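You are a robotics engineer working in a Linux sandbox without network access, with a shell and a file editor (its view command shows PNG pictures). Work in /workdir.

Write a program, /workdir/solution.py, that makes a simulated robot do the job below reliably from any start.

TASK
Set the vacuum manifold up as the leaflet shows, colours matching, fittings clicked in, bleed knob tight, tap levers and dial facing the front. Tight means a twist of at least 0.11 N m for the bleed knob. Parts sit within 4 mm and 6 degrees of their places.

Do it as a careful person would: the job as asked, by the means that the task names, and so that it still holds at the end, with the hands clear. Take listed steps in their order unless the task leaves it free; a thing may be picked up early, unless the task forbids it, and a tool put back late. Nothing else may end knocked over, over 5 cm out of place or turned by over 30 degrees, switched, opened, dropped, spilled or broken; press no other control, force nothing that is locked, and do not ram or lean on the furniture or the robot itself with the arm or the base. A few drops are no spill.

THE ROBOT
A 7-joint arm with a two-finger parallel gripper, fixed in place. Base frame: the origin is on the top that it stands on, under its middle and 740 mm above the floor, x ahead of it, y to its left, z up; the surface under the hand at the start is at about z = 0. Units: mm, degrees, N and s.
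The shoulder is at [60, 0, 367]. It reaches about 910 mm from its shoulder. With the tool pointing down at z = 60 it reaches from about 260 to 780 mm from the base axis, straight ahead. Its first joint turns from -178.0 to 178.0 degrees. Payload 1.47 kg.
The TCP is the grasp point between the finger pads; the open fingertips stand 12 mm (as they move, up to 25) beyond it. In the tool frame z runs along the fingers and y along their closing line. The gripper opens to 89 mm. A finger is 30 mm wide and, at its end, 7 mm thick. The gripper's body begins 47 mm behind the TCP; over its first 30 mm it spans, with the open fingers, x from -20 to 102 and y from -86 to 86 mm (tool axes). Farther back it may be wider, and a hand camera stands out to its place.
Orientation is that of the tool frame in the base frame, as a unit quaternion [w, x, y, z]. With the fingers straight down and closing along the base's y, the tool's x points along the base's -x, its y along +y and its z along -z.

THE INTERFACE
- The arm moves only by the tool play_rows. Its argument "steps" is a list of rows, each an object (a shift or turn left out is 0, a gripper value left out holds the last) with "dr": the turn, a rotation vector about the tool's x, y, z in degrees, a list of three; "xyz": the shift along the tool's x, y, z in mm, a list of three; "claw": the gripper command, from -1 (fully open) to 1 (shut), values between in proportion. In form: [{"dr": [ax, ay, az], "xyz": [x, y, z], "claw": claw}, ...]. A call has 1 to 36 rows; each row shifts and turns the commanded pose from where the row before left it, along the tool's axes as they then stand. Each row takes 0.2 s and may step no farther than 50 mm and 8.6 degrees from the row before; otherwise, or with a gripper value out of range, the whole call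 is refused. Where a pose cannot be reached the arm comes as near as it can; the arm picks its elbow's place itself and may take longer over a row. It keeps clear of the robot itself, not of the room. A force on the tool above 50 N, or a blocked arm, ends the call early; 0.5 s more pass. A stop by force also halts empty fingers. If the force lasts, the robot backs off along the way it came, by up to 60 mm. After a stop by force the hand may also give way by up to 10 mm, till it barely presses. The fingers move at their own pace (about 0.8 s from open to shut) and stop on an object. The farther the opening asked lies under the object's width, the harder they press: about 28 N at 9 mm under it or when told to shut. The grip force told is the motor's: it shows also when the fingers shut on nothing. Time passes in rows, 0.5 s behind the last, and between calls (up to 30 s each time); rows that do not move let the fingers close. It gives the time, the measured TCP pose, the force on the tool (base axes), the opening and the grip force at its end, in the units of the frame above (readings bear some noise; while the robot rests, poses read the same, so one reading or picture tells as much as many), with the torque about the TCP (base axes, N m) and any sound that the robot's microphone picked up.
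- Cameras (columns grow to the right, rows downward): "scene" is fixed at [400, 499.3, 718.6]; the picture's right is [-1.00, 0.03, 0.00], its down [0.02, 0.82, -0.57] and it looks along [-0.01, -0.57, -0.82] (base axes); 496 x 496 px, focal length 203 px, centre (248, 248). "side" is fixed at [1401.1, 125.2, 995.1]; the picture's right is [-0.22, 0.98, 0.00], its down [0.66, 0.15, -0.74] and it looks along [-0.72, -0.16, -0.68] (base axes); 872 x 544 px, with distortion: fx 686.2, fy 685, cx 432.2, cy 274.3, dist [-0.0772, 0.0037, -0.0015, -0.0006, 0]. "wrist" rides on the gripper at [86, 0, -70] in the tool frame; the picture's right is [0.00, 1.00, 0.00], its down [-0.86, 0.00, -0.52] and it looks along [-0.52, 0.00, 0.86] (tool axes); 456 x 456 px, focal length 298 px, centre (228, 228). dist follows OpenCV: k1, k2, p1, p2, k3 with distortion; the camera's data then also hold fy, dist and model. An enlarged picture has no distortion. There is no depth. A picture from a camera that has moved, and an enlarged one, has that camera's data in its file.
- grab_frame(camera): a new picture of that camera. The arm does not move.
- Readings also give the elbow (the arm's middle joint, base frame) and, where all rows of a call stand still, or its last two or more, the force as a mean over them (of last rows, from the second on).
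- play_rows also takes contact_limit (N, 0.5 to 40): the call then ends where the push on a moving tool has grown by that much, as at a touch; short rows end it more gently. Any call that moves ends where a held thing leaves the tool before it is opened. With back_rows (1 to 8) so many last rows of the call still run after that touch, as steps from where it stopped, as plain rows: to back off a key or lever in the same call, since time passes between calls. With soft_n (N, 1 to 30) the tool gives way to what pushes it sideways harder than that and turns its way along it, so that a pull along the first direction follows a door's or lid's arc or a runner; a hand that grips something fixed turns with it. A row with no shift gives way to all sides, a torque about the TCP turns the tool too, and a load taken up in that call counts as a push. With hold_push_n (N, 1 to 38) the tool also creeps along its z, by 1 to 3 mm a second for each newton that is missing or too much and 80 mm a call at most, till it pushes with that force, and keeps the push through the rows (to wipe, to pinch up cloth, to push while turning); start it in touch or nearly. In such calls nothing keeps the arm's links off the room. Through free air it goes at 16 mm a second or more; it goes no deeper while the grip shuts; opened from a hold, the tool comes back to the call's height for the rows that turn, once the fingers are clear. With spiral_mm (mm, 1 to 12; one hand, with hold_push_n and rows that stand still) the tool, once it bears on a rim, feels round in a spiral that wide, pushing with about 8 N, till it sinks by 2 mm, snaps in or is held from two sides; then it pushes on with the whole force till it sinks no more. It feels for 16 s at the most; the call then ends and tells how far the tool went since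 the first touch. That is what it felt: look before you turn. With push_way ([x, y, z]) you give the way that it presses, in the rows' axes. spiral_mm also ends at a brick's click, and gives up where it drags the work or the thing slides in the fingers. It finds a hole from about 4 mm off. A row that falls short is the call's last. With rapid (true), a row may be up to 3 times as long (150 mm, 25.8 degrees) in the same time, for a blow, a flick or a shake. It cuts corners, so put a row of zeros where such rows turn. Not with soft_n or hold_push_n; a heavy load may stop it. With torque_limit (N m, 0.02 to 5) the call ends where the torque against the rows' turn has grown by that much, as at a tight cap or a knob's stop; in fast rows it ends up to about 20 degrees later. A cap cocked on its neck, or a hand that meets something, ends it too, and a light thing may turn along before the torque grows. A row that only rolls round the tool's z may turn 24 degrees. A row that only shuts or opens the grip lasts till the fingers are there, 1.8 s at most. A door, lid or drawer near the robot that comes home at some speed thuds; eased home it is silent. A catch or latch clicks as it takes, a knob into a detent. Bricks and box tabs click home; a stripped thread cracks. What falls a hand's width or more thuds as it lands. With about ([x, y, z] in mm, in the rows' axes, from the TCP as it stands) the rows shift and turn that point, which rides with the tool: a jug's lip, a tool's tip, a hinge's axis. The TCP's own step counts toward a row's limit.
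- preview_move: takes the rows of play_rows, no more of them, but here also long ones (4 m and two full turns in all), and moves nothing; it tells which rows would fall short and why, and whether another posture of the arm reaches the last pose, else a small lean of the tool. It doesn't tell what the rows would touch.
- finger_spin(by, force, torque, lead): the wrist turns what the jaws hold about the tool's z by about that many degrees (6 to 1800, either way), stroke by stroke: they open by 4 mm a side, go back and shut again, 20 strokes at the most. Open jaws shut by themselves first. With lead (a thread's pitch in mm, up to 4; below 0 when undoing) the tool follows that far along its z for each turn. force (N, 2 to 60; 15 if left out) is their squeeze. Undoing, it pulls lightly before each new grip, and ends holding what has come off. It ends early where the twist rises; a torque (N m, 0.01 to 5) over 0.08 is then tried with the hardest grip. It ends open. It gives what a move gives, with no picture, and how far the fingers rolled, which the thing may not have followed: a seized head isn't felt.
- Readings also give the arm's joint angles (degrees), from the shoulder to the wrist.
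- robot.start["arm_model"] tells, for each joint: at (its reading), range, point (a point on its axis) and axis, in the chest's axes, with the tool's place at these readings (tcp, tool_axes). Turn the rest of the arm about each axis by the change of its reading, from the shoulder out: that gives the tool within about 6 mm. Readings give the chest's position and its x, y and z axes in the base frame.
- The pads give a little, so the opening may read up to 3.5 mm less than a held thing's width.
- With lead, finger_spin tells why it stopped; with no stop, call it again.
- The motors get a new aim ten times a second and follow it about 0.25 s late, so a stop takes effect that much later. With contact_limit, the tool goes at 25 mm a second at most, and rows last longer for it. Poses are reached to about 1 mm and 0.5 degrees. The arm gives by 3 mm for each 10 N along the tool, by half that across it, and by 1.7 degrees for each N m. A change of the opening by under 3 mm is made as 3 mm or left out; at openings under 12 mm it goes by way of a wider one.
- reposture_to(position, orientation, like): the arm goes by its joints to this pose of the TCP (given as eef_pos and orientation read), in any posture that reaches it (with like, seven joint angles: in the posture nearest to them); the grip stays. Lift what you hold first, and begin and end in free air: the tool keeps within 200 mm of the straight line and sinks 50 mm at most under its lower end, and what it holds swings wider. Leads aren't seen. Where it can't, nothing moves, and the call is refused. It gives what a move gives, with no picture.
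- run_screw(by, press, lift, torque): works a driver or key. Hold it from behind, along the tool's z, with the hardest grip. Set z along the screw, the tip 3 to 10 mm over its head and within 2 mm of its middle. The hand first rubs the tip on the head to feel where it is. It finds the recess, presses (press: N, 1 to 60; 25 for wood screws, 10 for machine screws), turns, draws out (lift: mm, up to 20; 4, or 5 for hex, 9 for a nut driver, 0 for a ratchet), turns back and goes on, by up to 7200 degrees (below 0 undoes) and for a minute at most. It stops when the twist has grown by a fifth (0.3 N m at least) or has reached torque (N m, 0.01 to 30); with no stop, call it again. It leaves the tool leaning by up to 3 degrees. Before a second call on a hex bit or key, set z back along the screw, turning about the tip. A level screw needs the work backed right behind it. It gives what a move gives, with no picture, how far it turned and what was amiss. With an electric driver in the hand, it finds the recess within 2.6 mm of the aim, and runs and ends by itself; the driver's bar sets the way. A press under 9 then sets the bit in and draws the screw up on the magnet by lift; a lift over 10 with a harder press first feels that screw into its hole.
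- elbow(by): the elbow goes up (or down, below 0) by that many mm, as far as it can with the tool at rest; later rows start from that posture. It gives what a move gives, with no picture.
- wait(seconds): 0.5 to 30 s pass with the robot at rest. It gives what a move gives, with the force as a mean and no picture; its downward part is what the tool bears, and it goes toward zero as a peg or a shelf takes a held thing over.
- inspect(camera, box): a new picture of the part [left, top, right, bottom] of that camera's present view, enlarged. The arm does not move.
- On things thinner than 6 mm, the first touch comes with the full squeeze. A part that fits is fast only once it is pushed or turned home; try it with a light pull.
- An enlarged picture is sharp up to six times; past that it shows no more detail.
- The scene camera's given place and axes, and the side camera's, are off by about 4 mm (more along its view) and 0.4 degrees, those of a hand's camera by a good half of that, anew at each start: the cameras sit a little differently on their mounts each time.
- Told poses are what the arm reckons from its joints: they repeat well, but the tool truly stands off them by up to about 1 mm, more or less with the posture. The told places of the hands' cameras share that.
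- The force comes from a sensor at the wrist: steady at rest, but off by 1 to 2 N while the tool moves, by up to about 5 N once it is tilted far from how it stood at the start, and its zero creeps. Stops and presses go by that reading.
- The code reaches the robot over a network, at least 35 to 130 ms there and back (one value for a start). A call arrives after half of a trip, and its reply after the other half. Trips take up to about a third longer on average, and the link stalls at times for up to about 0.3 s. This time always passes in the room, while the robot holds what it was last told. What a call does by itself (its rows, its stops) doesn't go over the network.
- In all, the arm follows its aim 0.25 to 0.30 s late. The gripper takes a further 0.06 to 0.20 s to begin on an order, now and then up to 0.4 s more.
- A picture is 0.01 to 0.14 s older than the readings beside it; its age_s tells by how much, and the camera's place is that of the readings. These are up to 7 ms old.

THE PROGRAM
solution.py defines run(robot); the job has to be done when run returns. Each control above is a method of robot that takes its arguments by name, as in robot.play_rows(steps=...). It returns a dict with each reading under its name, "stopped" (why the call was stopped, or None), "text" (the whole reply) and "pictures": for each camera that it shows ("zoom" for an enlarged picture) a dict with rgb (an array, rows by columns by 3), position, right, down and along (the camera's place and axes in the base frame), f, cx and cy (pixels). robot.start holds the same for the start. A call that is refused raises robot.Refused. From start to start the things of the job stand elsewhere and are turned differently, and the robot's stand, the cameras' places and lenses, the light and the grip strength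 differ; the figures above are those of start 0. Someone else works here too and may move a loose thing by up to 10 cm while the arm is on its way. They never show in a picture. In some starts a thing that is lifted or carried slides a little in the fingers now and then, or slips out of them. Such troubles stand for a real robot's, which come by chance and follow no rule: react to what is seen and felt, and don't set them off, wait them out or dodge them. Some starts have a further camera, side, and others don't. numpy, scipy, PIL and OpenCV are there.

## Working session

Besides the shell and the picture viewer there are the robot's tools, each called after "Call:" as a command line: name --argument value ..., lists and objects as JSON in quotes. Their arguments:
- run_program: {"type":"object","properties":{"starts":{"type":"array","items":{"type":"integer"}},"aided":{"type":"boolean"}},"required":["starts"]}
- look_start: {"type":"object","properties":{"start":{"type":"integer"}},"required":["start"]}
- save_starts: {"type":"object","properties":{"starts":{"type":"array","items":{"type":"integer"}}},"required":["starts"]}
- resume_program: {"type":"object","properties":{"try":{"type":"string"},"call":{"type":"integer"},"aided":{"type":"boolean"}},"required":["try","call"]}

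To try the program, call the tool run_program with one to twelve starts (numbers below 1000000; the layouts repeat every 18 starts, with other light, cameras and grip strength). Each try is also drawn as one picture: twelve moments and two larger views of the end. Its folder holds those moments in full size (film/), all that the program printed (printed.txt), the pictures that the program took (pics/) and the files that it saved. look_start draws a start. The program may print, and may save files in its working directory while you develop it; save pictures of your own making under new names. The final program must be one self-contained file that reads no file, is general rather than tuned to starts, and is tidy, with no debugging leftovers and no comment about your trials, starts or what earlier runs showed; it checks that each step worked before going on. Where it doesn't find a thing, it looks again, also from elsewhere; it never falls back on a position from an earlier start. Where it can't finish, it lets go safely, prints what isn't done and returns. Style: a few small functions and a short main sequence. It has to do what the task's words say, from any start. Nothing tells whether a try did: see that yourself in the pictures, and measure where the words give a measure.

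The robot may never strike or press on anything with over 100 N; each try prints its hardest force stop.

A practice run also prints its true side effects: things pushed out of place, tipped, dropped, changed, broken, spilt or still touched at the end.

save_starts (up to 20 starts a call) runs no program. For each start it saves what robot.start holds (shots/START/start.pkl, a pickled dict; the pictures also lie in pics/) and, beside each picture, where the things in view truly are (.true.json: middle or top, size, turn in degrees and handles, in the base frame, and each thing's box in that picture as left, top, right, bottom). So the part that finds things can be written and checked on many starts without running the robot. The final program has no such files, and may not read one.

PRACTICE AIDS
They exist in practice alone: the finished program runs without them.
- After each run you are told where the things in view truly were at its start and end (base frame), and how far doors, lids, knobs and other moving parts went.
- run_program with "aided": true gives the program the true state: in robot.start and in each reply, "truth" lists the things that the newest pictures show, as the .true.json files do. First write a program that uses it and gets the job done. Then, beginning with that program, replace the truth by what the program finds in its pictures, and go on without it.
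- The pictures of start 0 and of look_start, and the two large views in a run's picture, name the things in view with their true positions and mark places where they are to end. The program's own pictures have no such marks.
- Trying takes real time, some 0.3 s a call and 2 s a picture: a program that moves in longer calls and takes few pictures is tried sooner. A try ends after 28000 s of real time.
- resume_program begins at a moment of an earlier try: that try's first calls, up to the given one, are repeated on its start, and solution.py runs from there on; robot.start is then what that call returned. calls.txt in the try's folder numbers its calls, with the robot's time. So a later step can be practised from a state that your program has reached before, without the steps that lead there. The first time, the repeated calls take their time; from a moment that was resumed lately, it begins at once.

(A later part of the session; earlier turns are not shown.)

```bash
cd /workdir; wc -l src/*; ls dev
```

```text
   83 src/a_geometry.py
  168 src/b_models.py
  350 src/c_vision.py
  106 src/d_arm.py
  114 src/e_room.py
  190 src/f_station.py
  129 src/g_plan.py
  346 src/h_steps.py
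 1486 total
base.py
build.sh
full.py
hooks.py
kview.py
mont.py
off.py
planall.py
scene.py
slipdata.py
state.sh
sub.py
survey.py
truth.json
tv.py
```

```bash
cd /workdir; cat src/a_geometry.py src/b_models.py
```

```text
"""Sets the vacuum manifold up as its leaflet shows.

Everything is found with the wrist camera, by fitting simple models of the parts to the edges in its pictures.
Lengths are in mm, angles in degrees, poses are 4 x 4 matrices in the base frame.
"""
import itertools
import re
from contextlib import suppress
from dataclasses import dataclass
from functools import cache

import cv2
import numpy as np
from scipy.ndimage import gaussian_filter1d
from scipy.spatial import cKDTree
from scipy.spatial.transform import Rotation

X, Y, Z = np.eye(3)


class Setback(Exception):
    """A step did not work; looking again and retrying may cure it."""


# ---------------------------------------------------------------- geometry

def unit(v):
    return np.asarray(v, float) / (np.linalg.norm(v, axis=-1, keepdims=True) + 1e-12)


def frame(axes=np.eye(3), origin=(0, 0, 0)):
    pose = np.eye(4)
    pose[:3, :3], pose[:3, 3] = axes, origin
    return pose


def shift(*xyz):
    return frame(origin=np.ravel(xyz))


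def turn(axis, angle):
    return frame(Rotation.from_rotvec(unit(axis) * angle, degrees=True).as_matrix())


def twist(xyz_and_turn):
    return frame(Rotation.from_rotvec(xyz_and_turn[3:], degrees=True).as_matrix(), xyz_and_turn[:3])


def untwist(pose):
    return np.r_[pose[:3, 3], Rotation.from_matrix(pose[:3, :3]).as_rotvec(degrees=True)]


def inv(pose):
    return frame(pose[:3, :3].T, -pose[:3, :3].T @ pose[:3, 3])


def apply(pose, points):
    return np.asarray(points, float) @ pose[:3, :3].T + pose[:3, 3]


def about(point, motion):
    return shift(point) @ motion @ shift(-np.asarray(point, float))


def raised(pose, by):
    return shift(0, 0, by) @ pose


def heading(v):
    return np.degrees(np.arctan2(v[1], v[0]))


def wrap(angle):
    return (angle + 180) % 360 - 180


def angle_between(a, b):
    return np.degrees(np.arccos(np.clip(unit(a) @ unit(b), -1, 1)))


def swing(a, b):
    """The least turn that takes direction a to direction b."""
    return turn(np.cross(a, b), angle_between(a, b))

# ---------------------------------------------------------------- the things

@dataclass
class Solid:
    """A convex piece of a thing between two like rings of points. Higher layers are drawn over lower ones.

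    The paint "own" is the part's colour, "shiny" shows nothing but edges, "any" and "clear" just hide what is
    behind them, and "glass" is only in the way.
    """
    paint: str
    rings: np.ndarray
    layer: int = 0

    def moved(self, pose):
        return Solid(self.paint, apply(pose, self.rings), self.layer)

    def surface(self, spacing):
        low, high = self.rings
        for ring in (0, 1):
            closed = np.r_[self.rings[ring], self.rings[ring, :1]]
            steps = np.ceil(np.linalg.norm(np.diff(closed, axis=0), axis=1) / spacing).astype(int) if not ring else steps
            at = np.concatenate([i + np.arange(n) / n for i, n in enumerate(steps)])
            dense = np.stack([np.interp(at, np.arange(len(closed)), column) for column in closed.T], 1)
            low, high = (low, dense) if ring else (dense, high)
        sheets = [(low, high), (low, low.mean(0)), (high, high.mean(0))]
        return np.concatenate([np.linspace(a, b, int(np.linalg.norm(a - b, axis=1).min() / spacing) + 2).reshape(-1, 3)
                               for a, b in sheets])


def drum(paint, z0, z1, diameter, top_diameter=None, at=(0, 0), layer=0):
    angles = np.linspace(0, 2 * np.pi, 40, endpoint=False)
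    return Solid(paint, np.array([np.c_[at[0] + d / 2 * np.cos(angles), at[1] + d / 2 * np.sin(angles), np.full(40, z)]
                                  for z, d in ((z0, diameter), (z1, top_diameter or diameter))]), layer)


def block(paint, xs, ys, zs, layer=0):
    corners = [(xs[0], ys[0]), (xs[1], ys[0]), (xs[1], ys[1]), (xs[0], ys[1])]
    return Solid(paint, np.array([[(x, y, z) for x, y in corners] for z in zs], float), layer)


def facing_front(z):
    return shift(0, 0, z) @ turn(X, 90)


# Each thing has its origin under its foot, z up and its front toward -y.
COLOURS = ("red", "yellow", "green", "blue")
PORT_X = dict(zip(COLOURS, (-80, -36, 36, 80)))
BAR_X = {"nipple": -66, "gauge": 0, "knob": 66}
BAR_Y, BAR_TOP, TANK_FLOOR, TANK_RIM, RACK_TOP = -65, 34, 17, 98, 18
SHAPES = {
    "manifold": [block("blue", (-130, 130), (-86, 38), (0, 8)),
                 block("any", (-85, 85), (BAR_Y - 14, BAR_Y + 14), (8, BAR_TOP), 1),
                 block("white", (-85, 85), (BAR_Y - 14, BAR_Y + 14), (BAR_TOP, BAR_TOP), 2),
                 *[drum("hole", BAR_TOP, BAR_TOP, 8.4, at=(x, BAR_Y), layer=3) for x in BAR_X.values()],
                 *[block("any", (-120, 120), ys, (8, TANK_RIM), 4) for ys in ((-29, -24), (24, 29))],
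                 *[block("any", xs, (-29, 29), (8, TANK_RIM), 4) for xs in ((-120, -115), (115, 120))]],
    "leaflet": [block("sheet", (-220, 220), (0, 310), (0, 0)).moved(turn(X, 60))],
    "stand": [block("any", (-130, 139), (-130, 215), (68, 100)), block("any", (-100, 100), (-100, 185), (0, 68)),
              drum("any", 100, 300, 130, at=(60, 0)), drum("any", 100, 1000, 70, at=(-100, 170))],
    "keep-out": [block("any", (-145, 154), (-145, 230), (85, 115)), drum("any", 115, 300, 170, at=(60, 0))],
    "fingers": [block("black", (-14.05, 15.15), (side * 44.4, side * 52.15), (-10, 11)) for side in (1, -1)],
    "carrier": [block("any", (-111.5, 111.5), (-20.5, 20.5), (0, 8)),
                block("any", (-109, 109), (-18.5, 18.5), (8, 32)),
                block("white", (-109, 109), (-18.5, 18.5), (32, 32), 1),
                *[drum("hole", 32, 32, 19.2, at=(x, 0), layer=2) for x in PORT_X.values()],
                drum("any", 32, 76, 16, layer=3)],
    "lid": [block("any", (-120, 120), (-29, 29), (21.5, 33)),
            block("white", (-120, 120), (-29, 29), (33, 33), 1),
            *[drum(colour, 33, 33, 31.6, at=(x, 0), layer=2) for colour, x in PORT_X.items()],
            *[drum("any", 33, 43, 14, 12, at=(x, 0), layer=3) for x in PORT_X.values()]],
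    "vial": [drum("glass", 0, 60, 18.2), drum("own", 21.6, 54.3, 18.3), drum("clear", 54.3, 60, 18.3)],
    "knob": [drum("yellow", 0, 7, 7.6), drum("yellow", 7, 14, 14), drum("dark", 14, 27.5, 26.7),
             drum("black", 27.5, 27.5, 4.2)],
    "nipple": [drum("yellow", 0.3, 12, 8.8), drum("yellow", 12.3, 27.7, 16), drum("yellow", 28, 46, 8.8)],
    "gauge": [drum("yellow", 0.3, 11, 8), block("yellow", (-7.5, 7.5), (-7.5, 7.5), (11, 20)),
              *[drum(paint, z0, z1, d).moved(facing_front(40))
                for paint, z0, z1, d in (("metal", -11, -11, 38), ("shiny", -10, 10, 40), ("white", 11, 11, 35.5))]],
    "tap": [drum("white", 0, 8, 4.5), drum("own", 8, 34.6, 12.5, 11.8),
            drum("black", 6.3, 11, 5.6).moved(facing_front(16)), block("black", (-7.2, 7.2), (-15.6, -11), (13.6, 18.7))],
    "cartridge": [drum("white", 0, 8, 4.5), drum("white", 8, 12, 11, 17.3), drum("white", 12, 26.2, 17.3),
                  drum("own", 26.2, 64.3, 17.4), drum("white", 64.3, 70, 17.3), drum("white", 70, 72, 22),
                  drum("shiny", 72, 72, 14.2)],
}
ROUND = ("vial", "knob", "nipple", "cartridge")


def cloud_of(solids, spacing=2.5):
    points = np.concatenate([solid.surface(spacing) for solid in solids if solid.paint != "hole"])
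    return points[np.unique(np.round(points / (0.7 * spacing)), axis=0, return_index=True)[1]]


CLOUDS = {kind: cloud_of(solids, 5 if kind in ("leaflet", "stand", "keep-out") else 2.5) for kind, solids in SHAPES.items()}


def lying(height, spin=0, lean=90):
    """A pose on the bench with the foot toward +x and the foot's middle at this height."""
    return shift(0, 0, height) @ turn(Y, -lean) @ turn(Z, spin)


def standing(*heights):
    return [shift(0, 0, z) for z in heights]


# How a thing is found: the paint of a telltale patch, the patch's middle, its area, and how the thing may rest.
SIGNS = {
    "manifold": ("white", (0, BAR_Y, BAR_TOP), (2500, 8000), standing(0)),
    "lid": ("red", (PORT_X["red"], 0, 33), (350, 900), standing(0)),
    "carrier": ("white", (0, 0, 30), (3500, 14000), standing(0)),
    "vial": ("own", (0, 0, 32), (50, 1100), standing(0) + [lying(9.3)]),
    "knob": ("spot", (0, 0, 21), (200, 1900), standing(0, RACK_TOP - 7) + [lying(3.1, lean=54)]),
    "nipple": ("yellow", (0, 0, 22), (170, 750), [lying(8)]),
    "gauge": ("yellow", (0, 0, 12), (70, 450), [lying(11, -90)]),
    "tap": ("own", (0, 0, 23), (60, 520), standing(RACK_TOP - 8) + [lying(6.3, spin) for spin in (-8, 90, 188)]),
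    "cartridge": ("own", (0, 0, 45), (350, 1000), [lying(8.8), lying(20.2, lean=100)]),
}


@dataclass(eq=False)
class Thing:
    kind: str
    colour: str = ""
    pose: np.ndarray = None
    done: bool = False
    detours: int = 0

    def __str__(self):
        return f"{self.colour} {self.kind}".strip()

    def paint(self, name):
        return self.colour if name == "own" else name

    def at(self, pose):
        return Thing(self.kind, self.colour, pose)

    def cloud(self):
        return apply(self.pose, CLOUDS[self.kind])

    def middle(self):
        return apply(self.pose, (CLOUDS[self.kind].min(0) + CLOUDS[self.kind].max(0)) / 2)


# ---------------------------------------------------------------- the hand's shape

CAMERA = frame(np.array([[0, 1, 0], [-.8553, 0, -.5181], [-.5181, 0, .8553]]).T, (86, 0, -70))
FULLY_OPEN = 88


def fingertip(opening):
    """How far the fingertips stand beyond the TCP."""
    return np.interp(opening, (0, 22, 45, 67, 89), (24, 24.3, 23, 19, 12))


@cache
def hand_boxes(opening):
    """The hand's +y half as boxes (x, y, z ranges) in the tool frame, the pad first."""
    y, tip = opening / 2, fingertip(opening)
    elbow = np.interp(opening, (0, 45, 89), (52, 72, 87))
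    return np.array([[(-15, 15), (y, y + 7), (tip - 38, tip)],
                     [(-7, 7), (y + 7, y + 14), (tip - 40, tip - 8)],
                     [(-12, 12), (y + 2, y + 19), (tip - 52, tip - 39)],
                     [(-12, 12), (y + 2, y + 33), (tip - 70, tip - 49)],
                     [(-6, 6), (y + 20, elbow), (tip - 100, tip - 56)],
                     [(-27, 31), (-52, 52), (-85, -47)],
                     [(-39, 39), (-52, 52), (-170, -85)],
                     [(-56, 80), (-17, 17), (-132, -80)],
                     [(76, 110), (-15, 15), (-100, -64)],
                     [(-55, 55), (-58, 58), (-300, -150)]], float)
```

```bash
cd /workdir; cat src/c_vision.py src/d_arm.py
```

```text
# ---------------------------------------------------------------- pictures

def ramp(value, low, high):
    return np.clip((value - low) / (high - low), 0, 1)


def chroma(rgb):
    return np.log((rgb[..., [0, 2]] + 6) / (rgb[..., [1]] + 6))


def bench_tint(rgb):
    """The chroma of the pale green bench, against which all other colours are judged."""
    pixels = rgb.reshape(-1, 3).astype(np.float32)
    tints = chroma(pixels[pixels[:, 1] > 90])
    greenness = -tints.sum(1)
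    likely = tints[(greenness > 0.14) & (greenness < 0.45) & (np.abs(tints).max(1) < 0.35)]
    return np.median(likely, axis=0) if len(likely) > 0.05 * len(pixels) else None


def levelled(rgb, tint):
    """The picture with its brightness scaled so that the bench is at 170."""
    rgb = rgb.astype(np.float32)
    bench = rgb[..., 1][(np.abs(chroma(rgb) - tint).max(-1) < 0.05) & (rgb[..., 1] > 60)]
    return rgb * (np.clip(170 / np.median(bench), 0.7, 1.6) if bench.size > 0.01 * rgb.size else 1)


def surround(light, scale):
    """The brightness with every dark spot filled in that is under 50 mm long, given the pixels per mm."""
    small = cv2.resize(light, None, fx=0.5 / scale, fy=0.5 / scale, interpolation=cv2.INTER_AREA)
    filled = []
    for angle in range(0, 180, 10):
        end = np.round(12 * turn(Z, angle)[:2, 0]).astype(int)
        line = cv2.line(np.zeros((25, 25), np.uint8), (12 - end).tolist(), (12 + end).tolist(), 1)
        filled.append(cv2.erode(cv2.dilate(small, line | line[::-1, ::-1]), line | line[::-1, ::-1]))
    return cv2.resize(cv2.erode(np.min(filled, axis=0), np.ones((3, 3))), light.shape[::-1])


def paint_maps(rgb, tint, scale):
    """For each paint, how well each pixel matches it, from 0 to 1."""
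    smooth = cv2.GaussianBlur(rgb, (0, 0), 0.7)
    a, b = np.moveaxis(chroma(smooth) - np.float32(tint), -1, 0)
    light = smooth.max(-1) / 170
    lit = ramp(light, 0.15, 0.25)
    maps = {"red": ramp(a, 0.35, 0.6) * ramp(b, -0.55, -0.35) * lit,
            "yellow": ramp(-b, 0.12, 0.35) * ramp(a, 0.02, 0.14) * ramp(a + 0.6 * b, 0.45, 0.25) * lit,
            "green": ramp(-a, 0.12, 0.28) * ramp(b, 0.1, 0) * lit,
            "blue": ramp(b, 0.17, 0.3) * lit}
    plain = 1 - np.maximum.reduce(list(maps.values()))
    grey = plain * ramp(a, 0.05, 0.11)
    maps.update(metal=grey * ramp(light, 0.3, 0.45), white=grey * ramp(light, 0.6, 0.9),
                black=plain * ramp(light, 0.66, 0.48), hole=ramp(light, 1.25, 0.5),
                spot=plain * ramp(light / (surround(light, scale) + 0.01), 0.95, 0.8) * ramp(a, 0.02, 0.07),
                dark=np.maximum(grey, plain * ramp(light, 0.4, 0.3)) * np.clip(-5 * np.log(light + 0.1), 0, 5),
                clear=plain, bench=plain * ramp(a, 0.11, 0.05) * ramp(light, 0.2, 0.3))
    return dict(maps, sheet=1 - maps["bench"])


def lookup(image, pixels):
    pixels = np.float32(pixels)
    return cv2.remap(image, pixels[..., 0], pixels[..., 1], cv2.INTER_LINEAR, borderMode=cv2.BORDER_REPLICATE)


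def disc(width):
    return cv2.getStructuringElement(cv2.MORPH_ELLIPSE, (int(width) | 1,) * 2)


def fill(image, outline, value):
    cv2.fillConvexPoly(image, np.int32(np.round(np.clip(outline, -5000, 5000) * 16)), value, shift=4)


class View:
    """A picture of the wrist camera, with the place it was taken from."""

    def __init__(self, rgb, f, centre, tool, lens, opening, tint):
        self.rgb, self.f, self.centre = rgb, f, np.asarray(centre) - 0.5
        self.tool, self.opening, self.size = tool, opening, rgb.shape[:2]
        self.set_lens(lens)
        self.colour_blind = False
        self.paints = paint_maps(rgb, tint, max(0.5, f / self.eye[2]))
        self.fingers = np.zeros(self.size, np.uint8)
        for xs, ys, zs in hand_boxes(opening)[:4]:
            for side in (1, -1):
                corners = block("any", xs + (-1, 1), side * (ys + (0, 1)), zs + (0, 1)).rings.reshape(-1, 3)
                fill(self.fingers, cv2.convexHull(np.float32(self.project(apply(tool, corners)))), 1)

    def set_lens(self, lens):
        self.pose = self.tool @ lens
        self.eye = self.pose[:3, 3]

    def project(self, points):
        local = (points - self.eye) @ self.pose[:3, :3]
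        return self.centre + self.f * local[..., :2] / np.maximum(local[..., 2:], 5)

    def rays(self, pixels):
        flat = (np.asarray(pixels, float) - self.centre) / self.f
        return flat @ self.pose[:3, :2].T + self.pose[:3, 2]

    def at_height(self, pixels, z):
        rays = self.rays(pixels)
        return self.eye + rays * (z - self.eye[2]) / np.minimum(rays[..., 2:], -0.05)

    def scale(self, point):
        """Pixels per mm at a point."""
        return self.f / max((point - self.eye) @ self.pose[:3, 2], 5)

    def shows(self, points, margin=2):
        pixels = self.project(points)
        inside = ((pixels > margin) & (pixels < np.array(self.size[::-1]) - margin - 1)).all(-1)
        u, v = np.where(inside[:, None], pixels, 0).round().astype(int).T
        between_fingers = np.abs((points - self.tool[:3, 3]) @ self.tool[:3, 1]) < self.opening / 2 + 2
        return inside & ((self.fingers[v, u] == 0) | between_fingers)


def draw(thing, view):
    """The thing's solids as seen: (paint, outline in the picture, the same in space), the farthest first."""
    drawn = []
    for solid in SHAPES[thing.kind]:
        if solid.paint != "glass":
            points = apply(thing.pose, solid.rings.reshape(-1, 3))
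            pixels = view.project(points)
            hull = cv2.convexHull(np.float32(pixels), returnPoints=False)[:, 0]
            order = (solid.layer, -np.linalg.norm(points.mean(0) - view.eye))
            drawn.append((order, thing.paint(solid.paint), pixels[hull], points[hull]))
    return [item[1:] for item in sorted(drawn, key=lambda item: item[0])]


def silhouettes(things, view):
    mask = np.zeros(view.size, np.uint8)
    for thing in things:
        for _, outline, _ in draw(thing, view):
            fill(mask, outline, 1)
    return mask


def likeness(thing, view):
    """How well the picture bears out the thing at its pose, from 0 to 1, and what share of the thing it shows."""
    drawn = draw(thing, view)
    shown = view.shows(np.concatenate([points for _, _, points in drawn])).mean()
    if shown < 0.3:
        return 0, 0
    rim = max(2, int(2.5 * view.scale(thing.pose[:3, 3])))
    pixels = np.concatenate([outline for _, outline, _ in drawn])
    low = np.maximum(pixels.min(0).astype(int) - rim - 1, 0)
    high = np.minimum(pixels.max(0).astype(int) + rim + 2, view.size[::-1])
    crop = np.s_[low[1]:high[1], low[0]:high[0]]
    paints = ["", *dict.fromkeys(paint for paint, _, _ in drawn)]
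    labels = np.zeros((high - low)[::-1], np.uint8)
    for paint, outline, _ in drawn:
        fill(labels, outline - low, paints.index(paint))
    clear = (view.fingers[crop] == 0) | (np.linalg.norm(thing.middle() - view.tool[:3, 3]) < 45)
    scores, weights = [], []
    for index, paint in enumerate(paints):
        area = (labels == index) & clear
        if paint in ("", "any", "clear", "shiny", "hole") or area.sum() < 12:
            continue
        score = np.minimum(view.paints[paint][crop][area], 1).mean()
        if paint == thing.paint(SIGNS.get(thing.kind, [""])[0]):
            around = (cv2.dilate(np.uint8(area), np.ones((2 * rim + 1,) * 2)) > 0) & ~area & clear
            around &= ~np.isin(paints, ("any", "clear"))[labels]
            score -= 0.7 * view.paints[paint][crop][around].sum() / max(around.sum(), 1)
        scores.append(max(score, 0.05))
        weights.append(area.sum() ** 0.25)
    return (np.exp(np.average(np.log(scores), weights=weights)), shown) if scores else (0, 0)


def ranked(scored):
    return sorted(scored, key=lambda item: -item[0])


def likeness_in(thing, views):
    """The likeness in paints and edges over several pictures, where those that agree count the most."""
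    scores, shares = np.transpose([likeness(thing, view) for view in views])
    for index in np.flatnonzero(scores):
        scores[index] = np.sqrt(scores[index] * edge_support(thing, views[index]))
    return np.sqrt(scores ** 2 @ shares / max(shares.sum(), 0.8))


def outline_samples(thing, view):
    """Points on the thing's visible paint borders: in space, in the picture, outward normals, paints within."""
    drawn = draw(thing, view)
    labels = np.zeros(view.size, np.float32)
    for index, (_, outline, _) in enumerate(drawn):
        fill(labels, outline, index + 1)
    paints = np.array([""] + [paint for paint, _, _ in drawn])
    for index, (paint, outline, points) in enumerate(drawn):
        sides = np.roll(outline, -1, 0) - outline
        lengths = np.linalg.norm(sides, axis=1)
        ends = np.r_[0, np.cumsum(lengths)]
        if paint == "any" or ends[-1] < 10:
            continue
        at = np.arange(1, ends[-1], max(2.5, ends[-1] / 110))
        side = np.searchsorted(ends, at) - 1
        share = ((at - ends[side]) / lengths[side])[:, None]
        spots = points[side] * (1 - share) + np.roll(points, -1, 0)[side] * share
        pixels = view.project(spots)
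        normals = unit(sides[side][:, ::-1] * (1, -1))
        normals *= np.sign(((pixels - outline.mean(0)) * normals).sum(1))[:, None]
        within, beyond = (labels[tuple(np.clip(pixels + k * normals, 0, np.array(view.size[::-1]) - 1)
                                       .round().astype(int).T[::-1])].astype(int) for k in (-2, 2))
        keep = (within == index + 1) & (paints[beyond] != paint) & (beyond <= index) & view.shows(spots, 4)
        keep &= (paint != "clear") | (beyond > 0)
        if keep.any():
            yield spots[keep], pixels[keep], normals[keep], paint


def find_edges(thing, view, reach):
    """Points of the thing, and for each the plane through the camera in which its edge is seen, with a weight."""
    if not view.shows(thing.cloud()[::20]).any():
        return np.zeros((0, 7))
    scale = view.scale(thing.middle())
    steps = np.arange(-int(reach * scale) - 7, int(reach * scale) + 7.1, 0.5)
    found = [np.zeros((0, 7))]
    for spots, pixels, normals, paint in outline_samples(thing, view):
        line = pixels[:, None] + steps[:, None] * normals[:, None]
        drop = (np.full(line.shape[:2], 0.3) if paint == "shiny" else
                -gaussian_filter1d(lookup(view.paints[paint], line), 4, axis=1, order=1) * 10)
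        colours = lookup(view.rgb, line)
        if view.colour_blind:
            drop, colours = np.maximum(drop, 0.35), 26 * np.sqrt(colours)
        slope = np.linalg.norm(gaussian_filter1d(colours, 1.6, axis=1, order=1), axis=2)
        nearness = np.exp(-0.5 * (steps / (reach * scale + 1.5)) ** 2)
        peaks = (slope >= np.roll(slope, 1, 1)) & (slope >= np.roll(slope, -1, 1))
        merit = peaks * np.maximum(drop, 0) * np.sqrt(slope) * nearness
        rows, best = np.arange(len(line)), merit[:, 1:-1].argmax(1) + 1
        before, top, after = (slope[rows, best + k] for k in (-1, 0, 1))
        offset = steps[best] + 0.25 * np.clip((after - before) / (2 * top - before - after + 1e-6), -1, 1)
        edge = pixels + offset[:, None] * normals
        planes = unit(np.cross(view.rays(edge), view.rays(edge + normals[:, ::-1] * (1, -1))))
        weight = ramp(drop[rows, best], 0.1, 0.5) * ramp(top, 1, 4) * (np.abs(offset) < reach * scale + 2.5)
        found.append(np.c_[spots, planes, weight])
    return np.concatenate(found)


def edge_support(thing, view, tolerance=0.7):
    """The share of the thing's outlines that has an edge of the picture on it."""
    edges = find_edges(thing, view, 0.8)
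    gaps = ((edges[:, :3] - view.eye) * edges[:, 3:6]).sum(1) / (tolerance + 0.7 / view.scale(thing.middle()))
    return np.minimum(2 * edges[:, 6], 1) @ np.exp(-0.5 * gaps ** 2) / (len(edges) + 1)


ON_BENCH = (10, 10, 0.05, 0.02, 0.02, 15)


def fit(thing, views, leeway=ON_BENCH, axes=np.eye(3), reaches=(5, 3, 1.5, 0.8), lens=None, lens_leeway=(1,) * 6):
    """The thing, moved till its edges match the pictures; leeway is how far it may be off along and about axes.

    With a lens (the camera's pose on the hand), that is fitted too, turning about the fingertips, and changed in place.
    """
    pivot, start = frame(axes, thing.middle()), thing.pose
    first_lens, tips = None if lens is None else lens.copy(), apply(inv(CAMERA), (0, 0, 5))
    leeway = np.r_[leeway, lens_leeway]
    change = np.zeros(12)
    for reach in reaches:
        rows = []
        for view in views:
            edges = find_edges(thing, view, reach)
            spots, planes, weight = edges[:, :3], edges[:, 3:6], edges[:, 6]
            noise = 0.05 + 0.4 / view.scale(thing.middle())
            slopes = [np.c_[planes @ at[:3, :3], np.radians(np.cross(spots - at[:3, 3], planes) @ at[:3, :3])]
                      for at in (pivot, view.pose @ shift(tips))]
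            rows.append(np.c_[slopes[0], -slopes[1] * (lens is not None), ((spots - view.eye) * planes).sum(1),
                              np.full(len(edges), noise), weight * min(1, 60 / (weight.sum() + 1))])
        rows = np.concatenate(rows)
        slopes, (gaps, noise, weight) = rows[:, :12], rows[:, 12:].T
        step = np.zeros(12)
        for spread in (reach, reach / 2, reach / 4, reach / 8):
            trust = weight / noise ** 2 / (1 + ((gaps + slopes @ step) / (noise + spread / 2)) ** 2) ** 2
            step = -np.linalg.solve((slopes.T * trust) @ slopes + np.diag(leeway ** -2.0),
                                    (slopes.T * trust) @ gaps + change / leeway ** 2)
        change += step
        thing = thing.at(pivot @ twist(change[:6]) @ inv(pivot) @ start)
        if lens is not None:
            lens[:] = first_lens @ about(tips, twist(change[6:]))
            for view in views:
                view.set_lens(lens)
    return thing


def patches(thing, view, known):
    """Middle and long direction, in the picture, of each patch that could be the thing's telltale one."""
    paint, _, (least, most), _ = SIGNS[thing.kind]
    mask = np.uint8((view.paints[thing.paint(paint)] > 0.5) & (known == 0) & (view.fingers == 0))
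    scale = view.f / view.eye[2]
    if paint == "spot":
        mask = np.uint8(cv2.blur(np.float32(mask), (int(22 * scale) + 1,) * 2) > 0.3)
    elif paint == "white":
        mask = cv2.morphologyEx(cv2.medianBlur(mask, 5), cv2.MORPH_OPEN, disc(4 * scale))
    elif thing.kind == "tap":
        mask = cv2.morphologyEx(mask, cv2.MORPH_CLOSE, disc(10 * scale))
    for contour in cv2.findContours(mask, cv2.RETR_EXTERNAL, cv2.CHAIN_APPROX_NONE)[0]:
        if len(contour) > 11:
            flat = np.float32(view.at_height(contour[:, 0], 20)[:, :2])
            moments = cv2.moments(cv2.convexHull(flat))
            if least < moments["m00"] < most:
                middle = np.array([moments["m10"] / moments["m00"], moments["m01"] / moments["m00"], 20])
                yield view.project(middle), heading((moments["mu20"] - moments["mu02"], 2 * moments["mu11"])) / 2


def guesses(thing, view, known):
    """Poses in which the thing would account for a patch in the picture."""
    _, sign, _, rests = SIGNS[thing.kind]
    for pixel, direction in patches(thing, view, known):
        for rest in rests:
            upright = rest[2, 2] > 0.99
            if thing.kind in ("vial", "knob") and upright:
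                count = 1
            elif thing.kind in ("lid", "gauge", "knob") or (thing.kind == "tap" and upright):
                count = 60 if thing.kind == "lid" else 18
            else:
                count = 2
            spot = view.at_height(pixel, apply(rest, sign)[2])
            turned = [turn(Z, direction + k * 360 / count) @ rest for k in range(count)]
            yield [shift(spot - apply(pose, sign)) @ pose for pose in turned]


def resting_fit(thing, views, reaches=(5, 3, 1.5, 0.8)):
    """Fits a thing that rests somewhere; one that lies on its side may also have rolled, or be propped up."""
    if thing.pose[2, 2] > 0.99:
        return fit(thing, views, reaches=reaches)
    axes = turn(Z, heading(thing.pose[:3, 2]))[:3, :3]
    roll = 15 if thing.kind == "tap" else 0.02
    if len(views) > 1:
        propped = fit(thing, views, (10, 10, 3, roll, 6, 15), axes, reaches)
        if abs(propped.pose[2, 2] - thing.pose[2, 2]) > 0.07:
            thing = thing.at(raised(propped.pose, -propped.cloud()[:, 2].min() - 0.5))
    return fit(thing, views, (10, 10, 0.05, roll, 0.05, 15), axes, reaches)


def alike(thing, other):
    change = untwist(inv(thing.pose) @ other.pose)
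    return np.abs(change / (4, 4, 4, 15, 15, 360 if thing.kind in ROUND else 15)).max() < 1


def sightings(thing, views, others, allowed=lambda thing: True):
    """The likeliest poses of the thing in the pictures, apart from the other things, as (likeness, thing)."""
    found = []
    for view in views:
        for poses in guesses(thing, view, silhouettes(others, view)):
            options = [thing.at(pose) for pose in poses]
            if allowed(options[0]):
                for _, option in ranked((likeness(option, view)[0], option) for option in options)[:2]:
                    option = resting_fit(option, [view], (5, 2.5))
                    found.append((likeness_in(option, [view]), option))
    distinct = []
    for score, option in ranked(found):
        if score > 0.3 and not any(alike(option, other) for other in distinct):
            distinct.append(option)
    fitted = [resting_fit(option, views) for option in distinct[:10]]
    return ranked((likeness_in(option, views), option) for option in fitted)

# ---------------------------------------------------------------- the arm

class Arm:
    """The robot's controls in terms of poses, its latest readings, and its kinematics."""

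    def __init__(self, robot):
        self.robot = robot
        model = robot.start["arm_model"]
        chest = frame(np.transpose(robot.start["chest axes"]), robot.start["chest position"])
        self.limits, self.rest = np.array(model["range"]), np.array(model["at"])
        self.points, self.axes = apply(chest, model["point"]), unit(model["axis"]) @ chest[:3, :3].T
        self.rest_tool = chest @ frame(np.transpose(model["tool_axes"]), model["tcp"])
        self.shoulder = self.points[1]
        self.heard, self.bias = set(), np.zeros(3)
        self.note(robot.start)

    def note(self, reply):
        self.pose = frame(Rotation.from_quat(np.roll(reply["orientation"], -1)).as_matrix(), reply["eef_pos"] + self.bias)
        self.joints, self.width = np.array(reply["joint angles"]), reply["grip_width"]
        self.force, self.moment = np.array(reply["contact_force"]), np.array(reply["moment"])
        self.stopped, self.text = reply["stopped"], reply["text"]
        self.heard.update(re.findall(r"\w+", " ".join(re.findall(r"heard: (.*)", self.text))))

    def align(self, tool):
        """Brings the readings into line with the tool's place as the camera's data give it."""
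        self.bias += (tool - self.pose)[:3, 3]
        self.pose = frame(self.pose[:3, :3], tool[:3, 3])

    def clicked(self):
        return bool(self.heard & {"snap", "click"})

    def call(self, control, **arguments):
        try:
            self.note(getattr(self.robot, control)(**arguments))
        except self.robot.Refused as refusal:
            raise Setback(f"{control} was refused: {refusal}") from None

    def reckon(self, joints):
        """The tool's pose, and a point on each joint's axis and its direction, at these joint angles."""
        turns = Rotation.from_rotvec(self.axes * (joints - self.rest)[:, None], degrees=True).as_matrix()
        motion, points, axes = np.eye(4), [], []
        for point, axis, turned in zip(self.points, self.axes, turns):
            points.append(apply(motion, point))
            axes.append(motion[:3, :3] @ axis)
            motion = motion @ frame(turned, point - turned @ point)
        return motion @ self.rest_tool, np.array(points), np.array(axes)

    def posture(self, pose, near=None):
        """Joint angles, elbow up, that reach the pose with some travel to spare; None if there are none."""
        out = apply(pose, (0, 0, -245)) - self.shoulder
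        if np.linalg.norm(out) > 720:
            return None
        if near is None:
            level = swing(pose[:3, 2], -Z) @ pose
            near = (heading(out), 20, 0, 90, 0, 70, wrap(heading(out) - heading(level[:3, 0])))
        joints = np.array(near, float)
        for _ in range(40):
            tool, points, axes = self.reckon(joints)
            miss = np.r_[pose[:3, 3] - tool[:3, 3], 4 * untwist(pose @ inv(tool))[3:]]
            slopes = np.c_[np.radians(np.cross(axes, tool[:3, 3] - points)), 4 * axes].T
            pull = -joints * (0, 0, 0.5, 0, 0.1, 0, 0)
            step = pull + slopes.T @ np.linalg.solve(slopes @ slopes.T + 1e-3 * np.eye(6), miss - slopes @ pull)
            joints += step / max(1, np.abs(step).max() / 20)
            if np.abs(step).max() < 0.3 and np.abs(miss).max() < 0.5:
                within = (joints > self.limits[:, 0] + 12) & (joints < self.limits[:, 1] - 12)
                return joints if within.all() and joints[3] > 20 else None
        return None

    def rows(self, goal, pace):
        change = untwist(inv(self.pose) @ goal)
        count = int(max(np.linalg.norm(change[:3]) / pace, np.linalg.norm(change[3:]) / 8)) + 1
        return [{"xyz": (change[:3] @ twist(change * i / count)[:3, :3] / count).tolist(),
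                 "dr": (change[3:] / count).tolist()} for i in range(count)]

    def play(self, rows, **options):
        """Plays any number of rows. Tells whether they ran without a stop."""
        for first in range(0, len(rows), 36):
            self.call("play_rows", steps=rows[first:first + 36], **options)
            if self.stopped:
                return False
        return True

    def slide(self, goal, pace=30, **options):
        """Goes straight to a pose, by so many mm a row. Tells whether it got there."""
        return self.play(self.rows(goal, pace), **options) and np.linalg.norm((self.pose - goal)[:3, 3]) < 12

    def move(self, goal, pace=30, **options):
        if not self.slide(goal, pace, **options):
            raise Setback(f"the hand was held up ({self.stopped or 'out of reach'})")

    def sweep(self, joints):
        """Goes evenly in all joints to a posture."""
        for between in np.linspace(self.joints, joints, int(np.abs(joints - self.joints).max() / 50) + 2)[1:]:
            pose = self.reckon(between)[0]
            self.call("reposture_to", position=pose[:3, 3].tolist(), like=between.tolist(),
                      orientation=np.roll(Rotation.from_matrix(pose[:3, :3]).as_quat(), 1).tolist())
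            if self.stopped:
                raise Setback(f"the arm was held up ({self.stopped})")

    def open_to(self, width):
        self.call("play_rows", steps=[{"claw": float(np.clip((44.6 - width) / 45, -1, 1))}])

    def press(self, force, rows=5, **options):
        """Presses straight down with a force, giving way sideways."""
        self.call("play_rows", steps=[{}] * rows, hold_push_n=force, push_way=(-self.pose[2, :3]).tolist(), **options)
```

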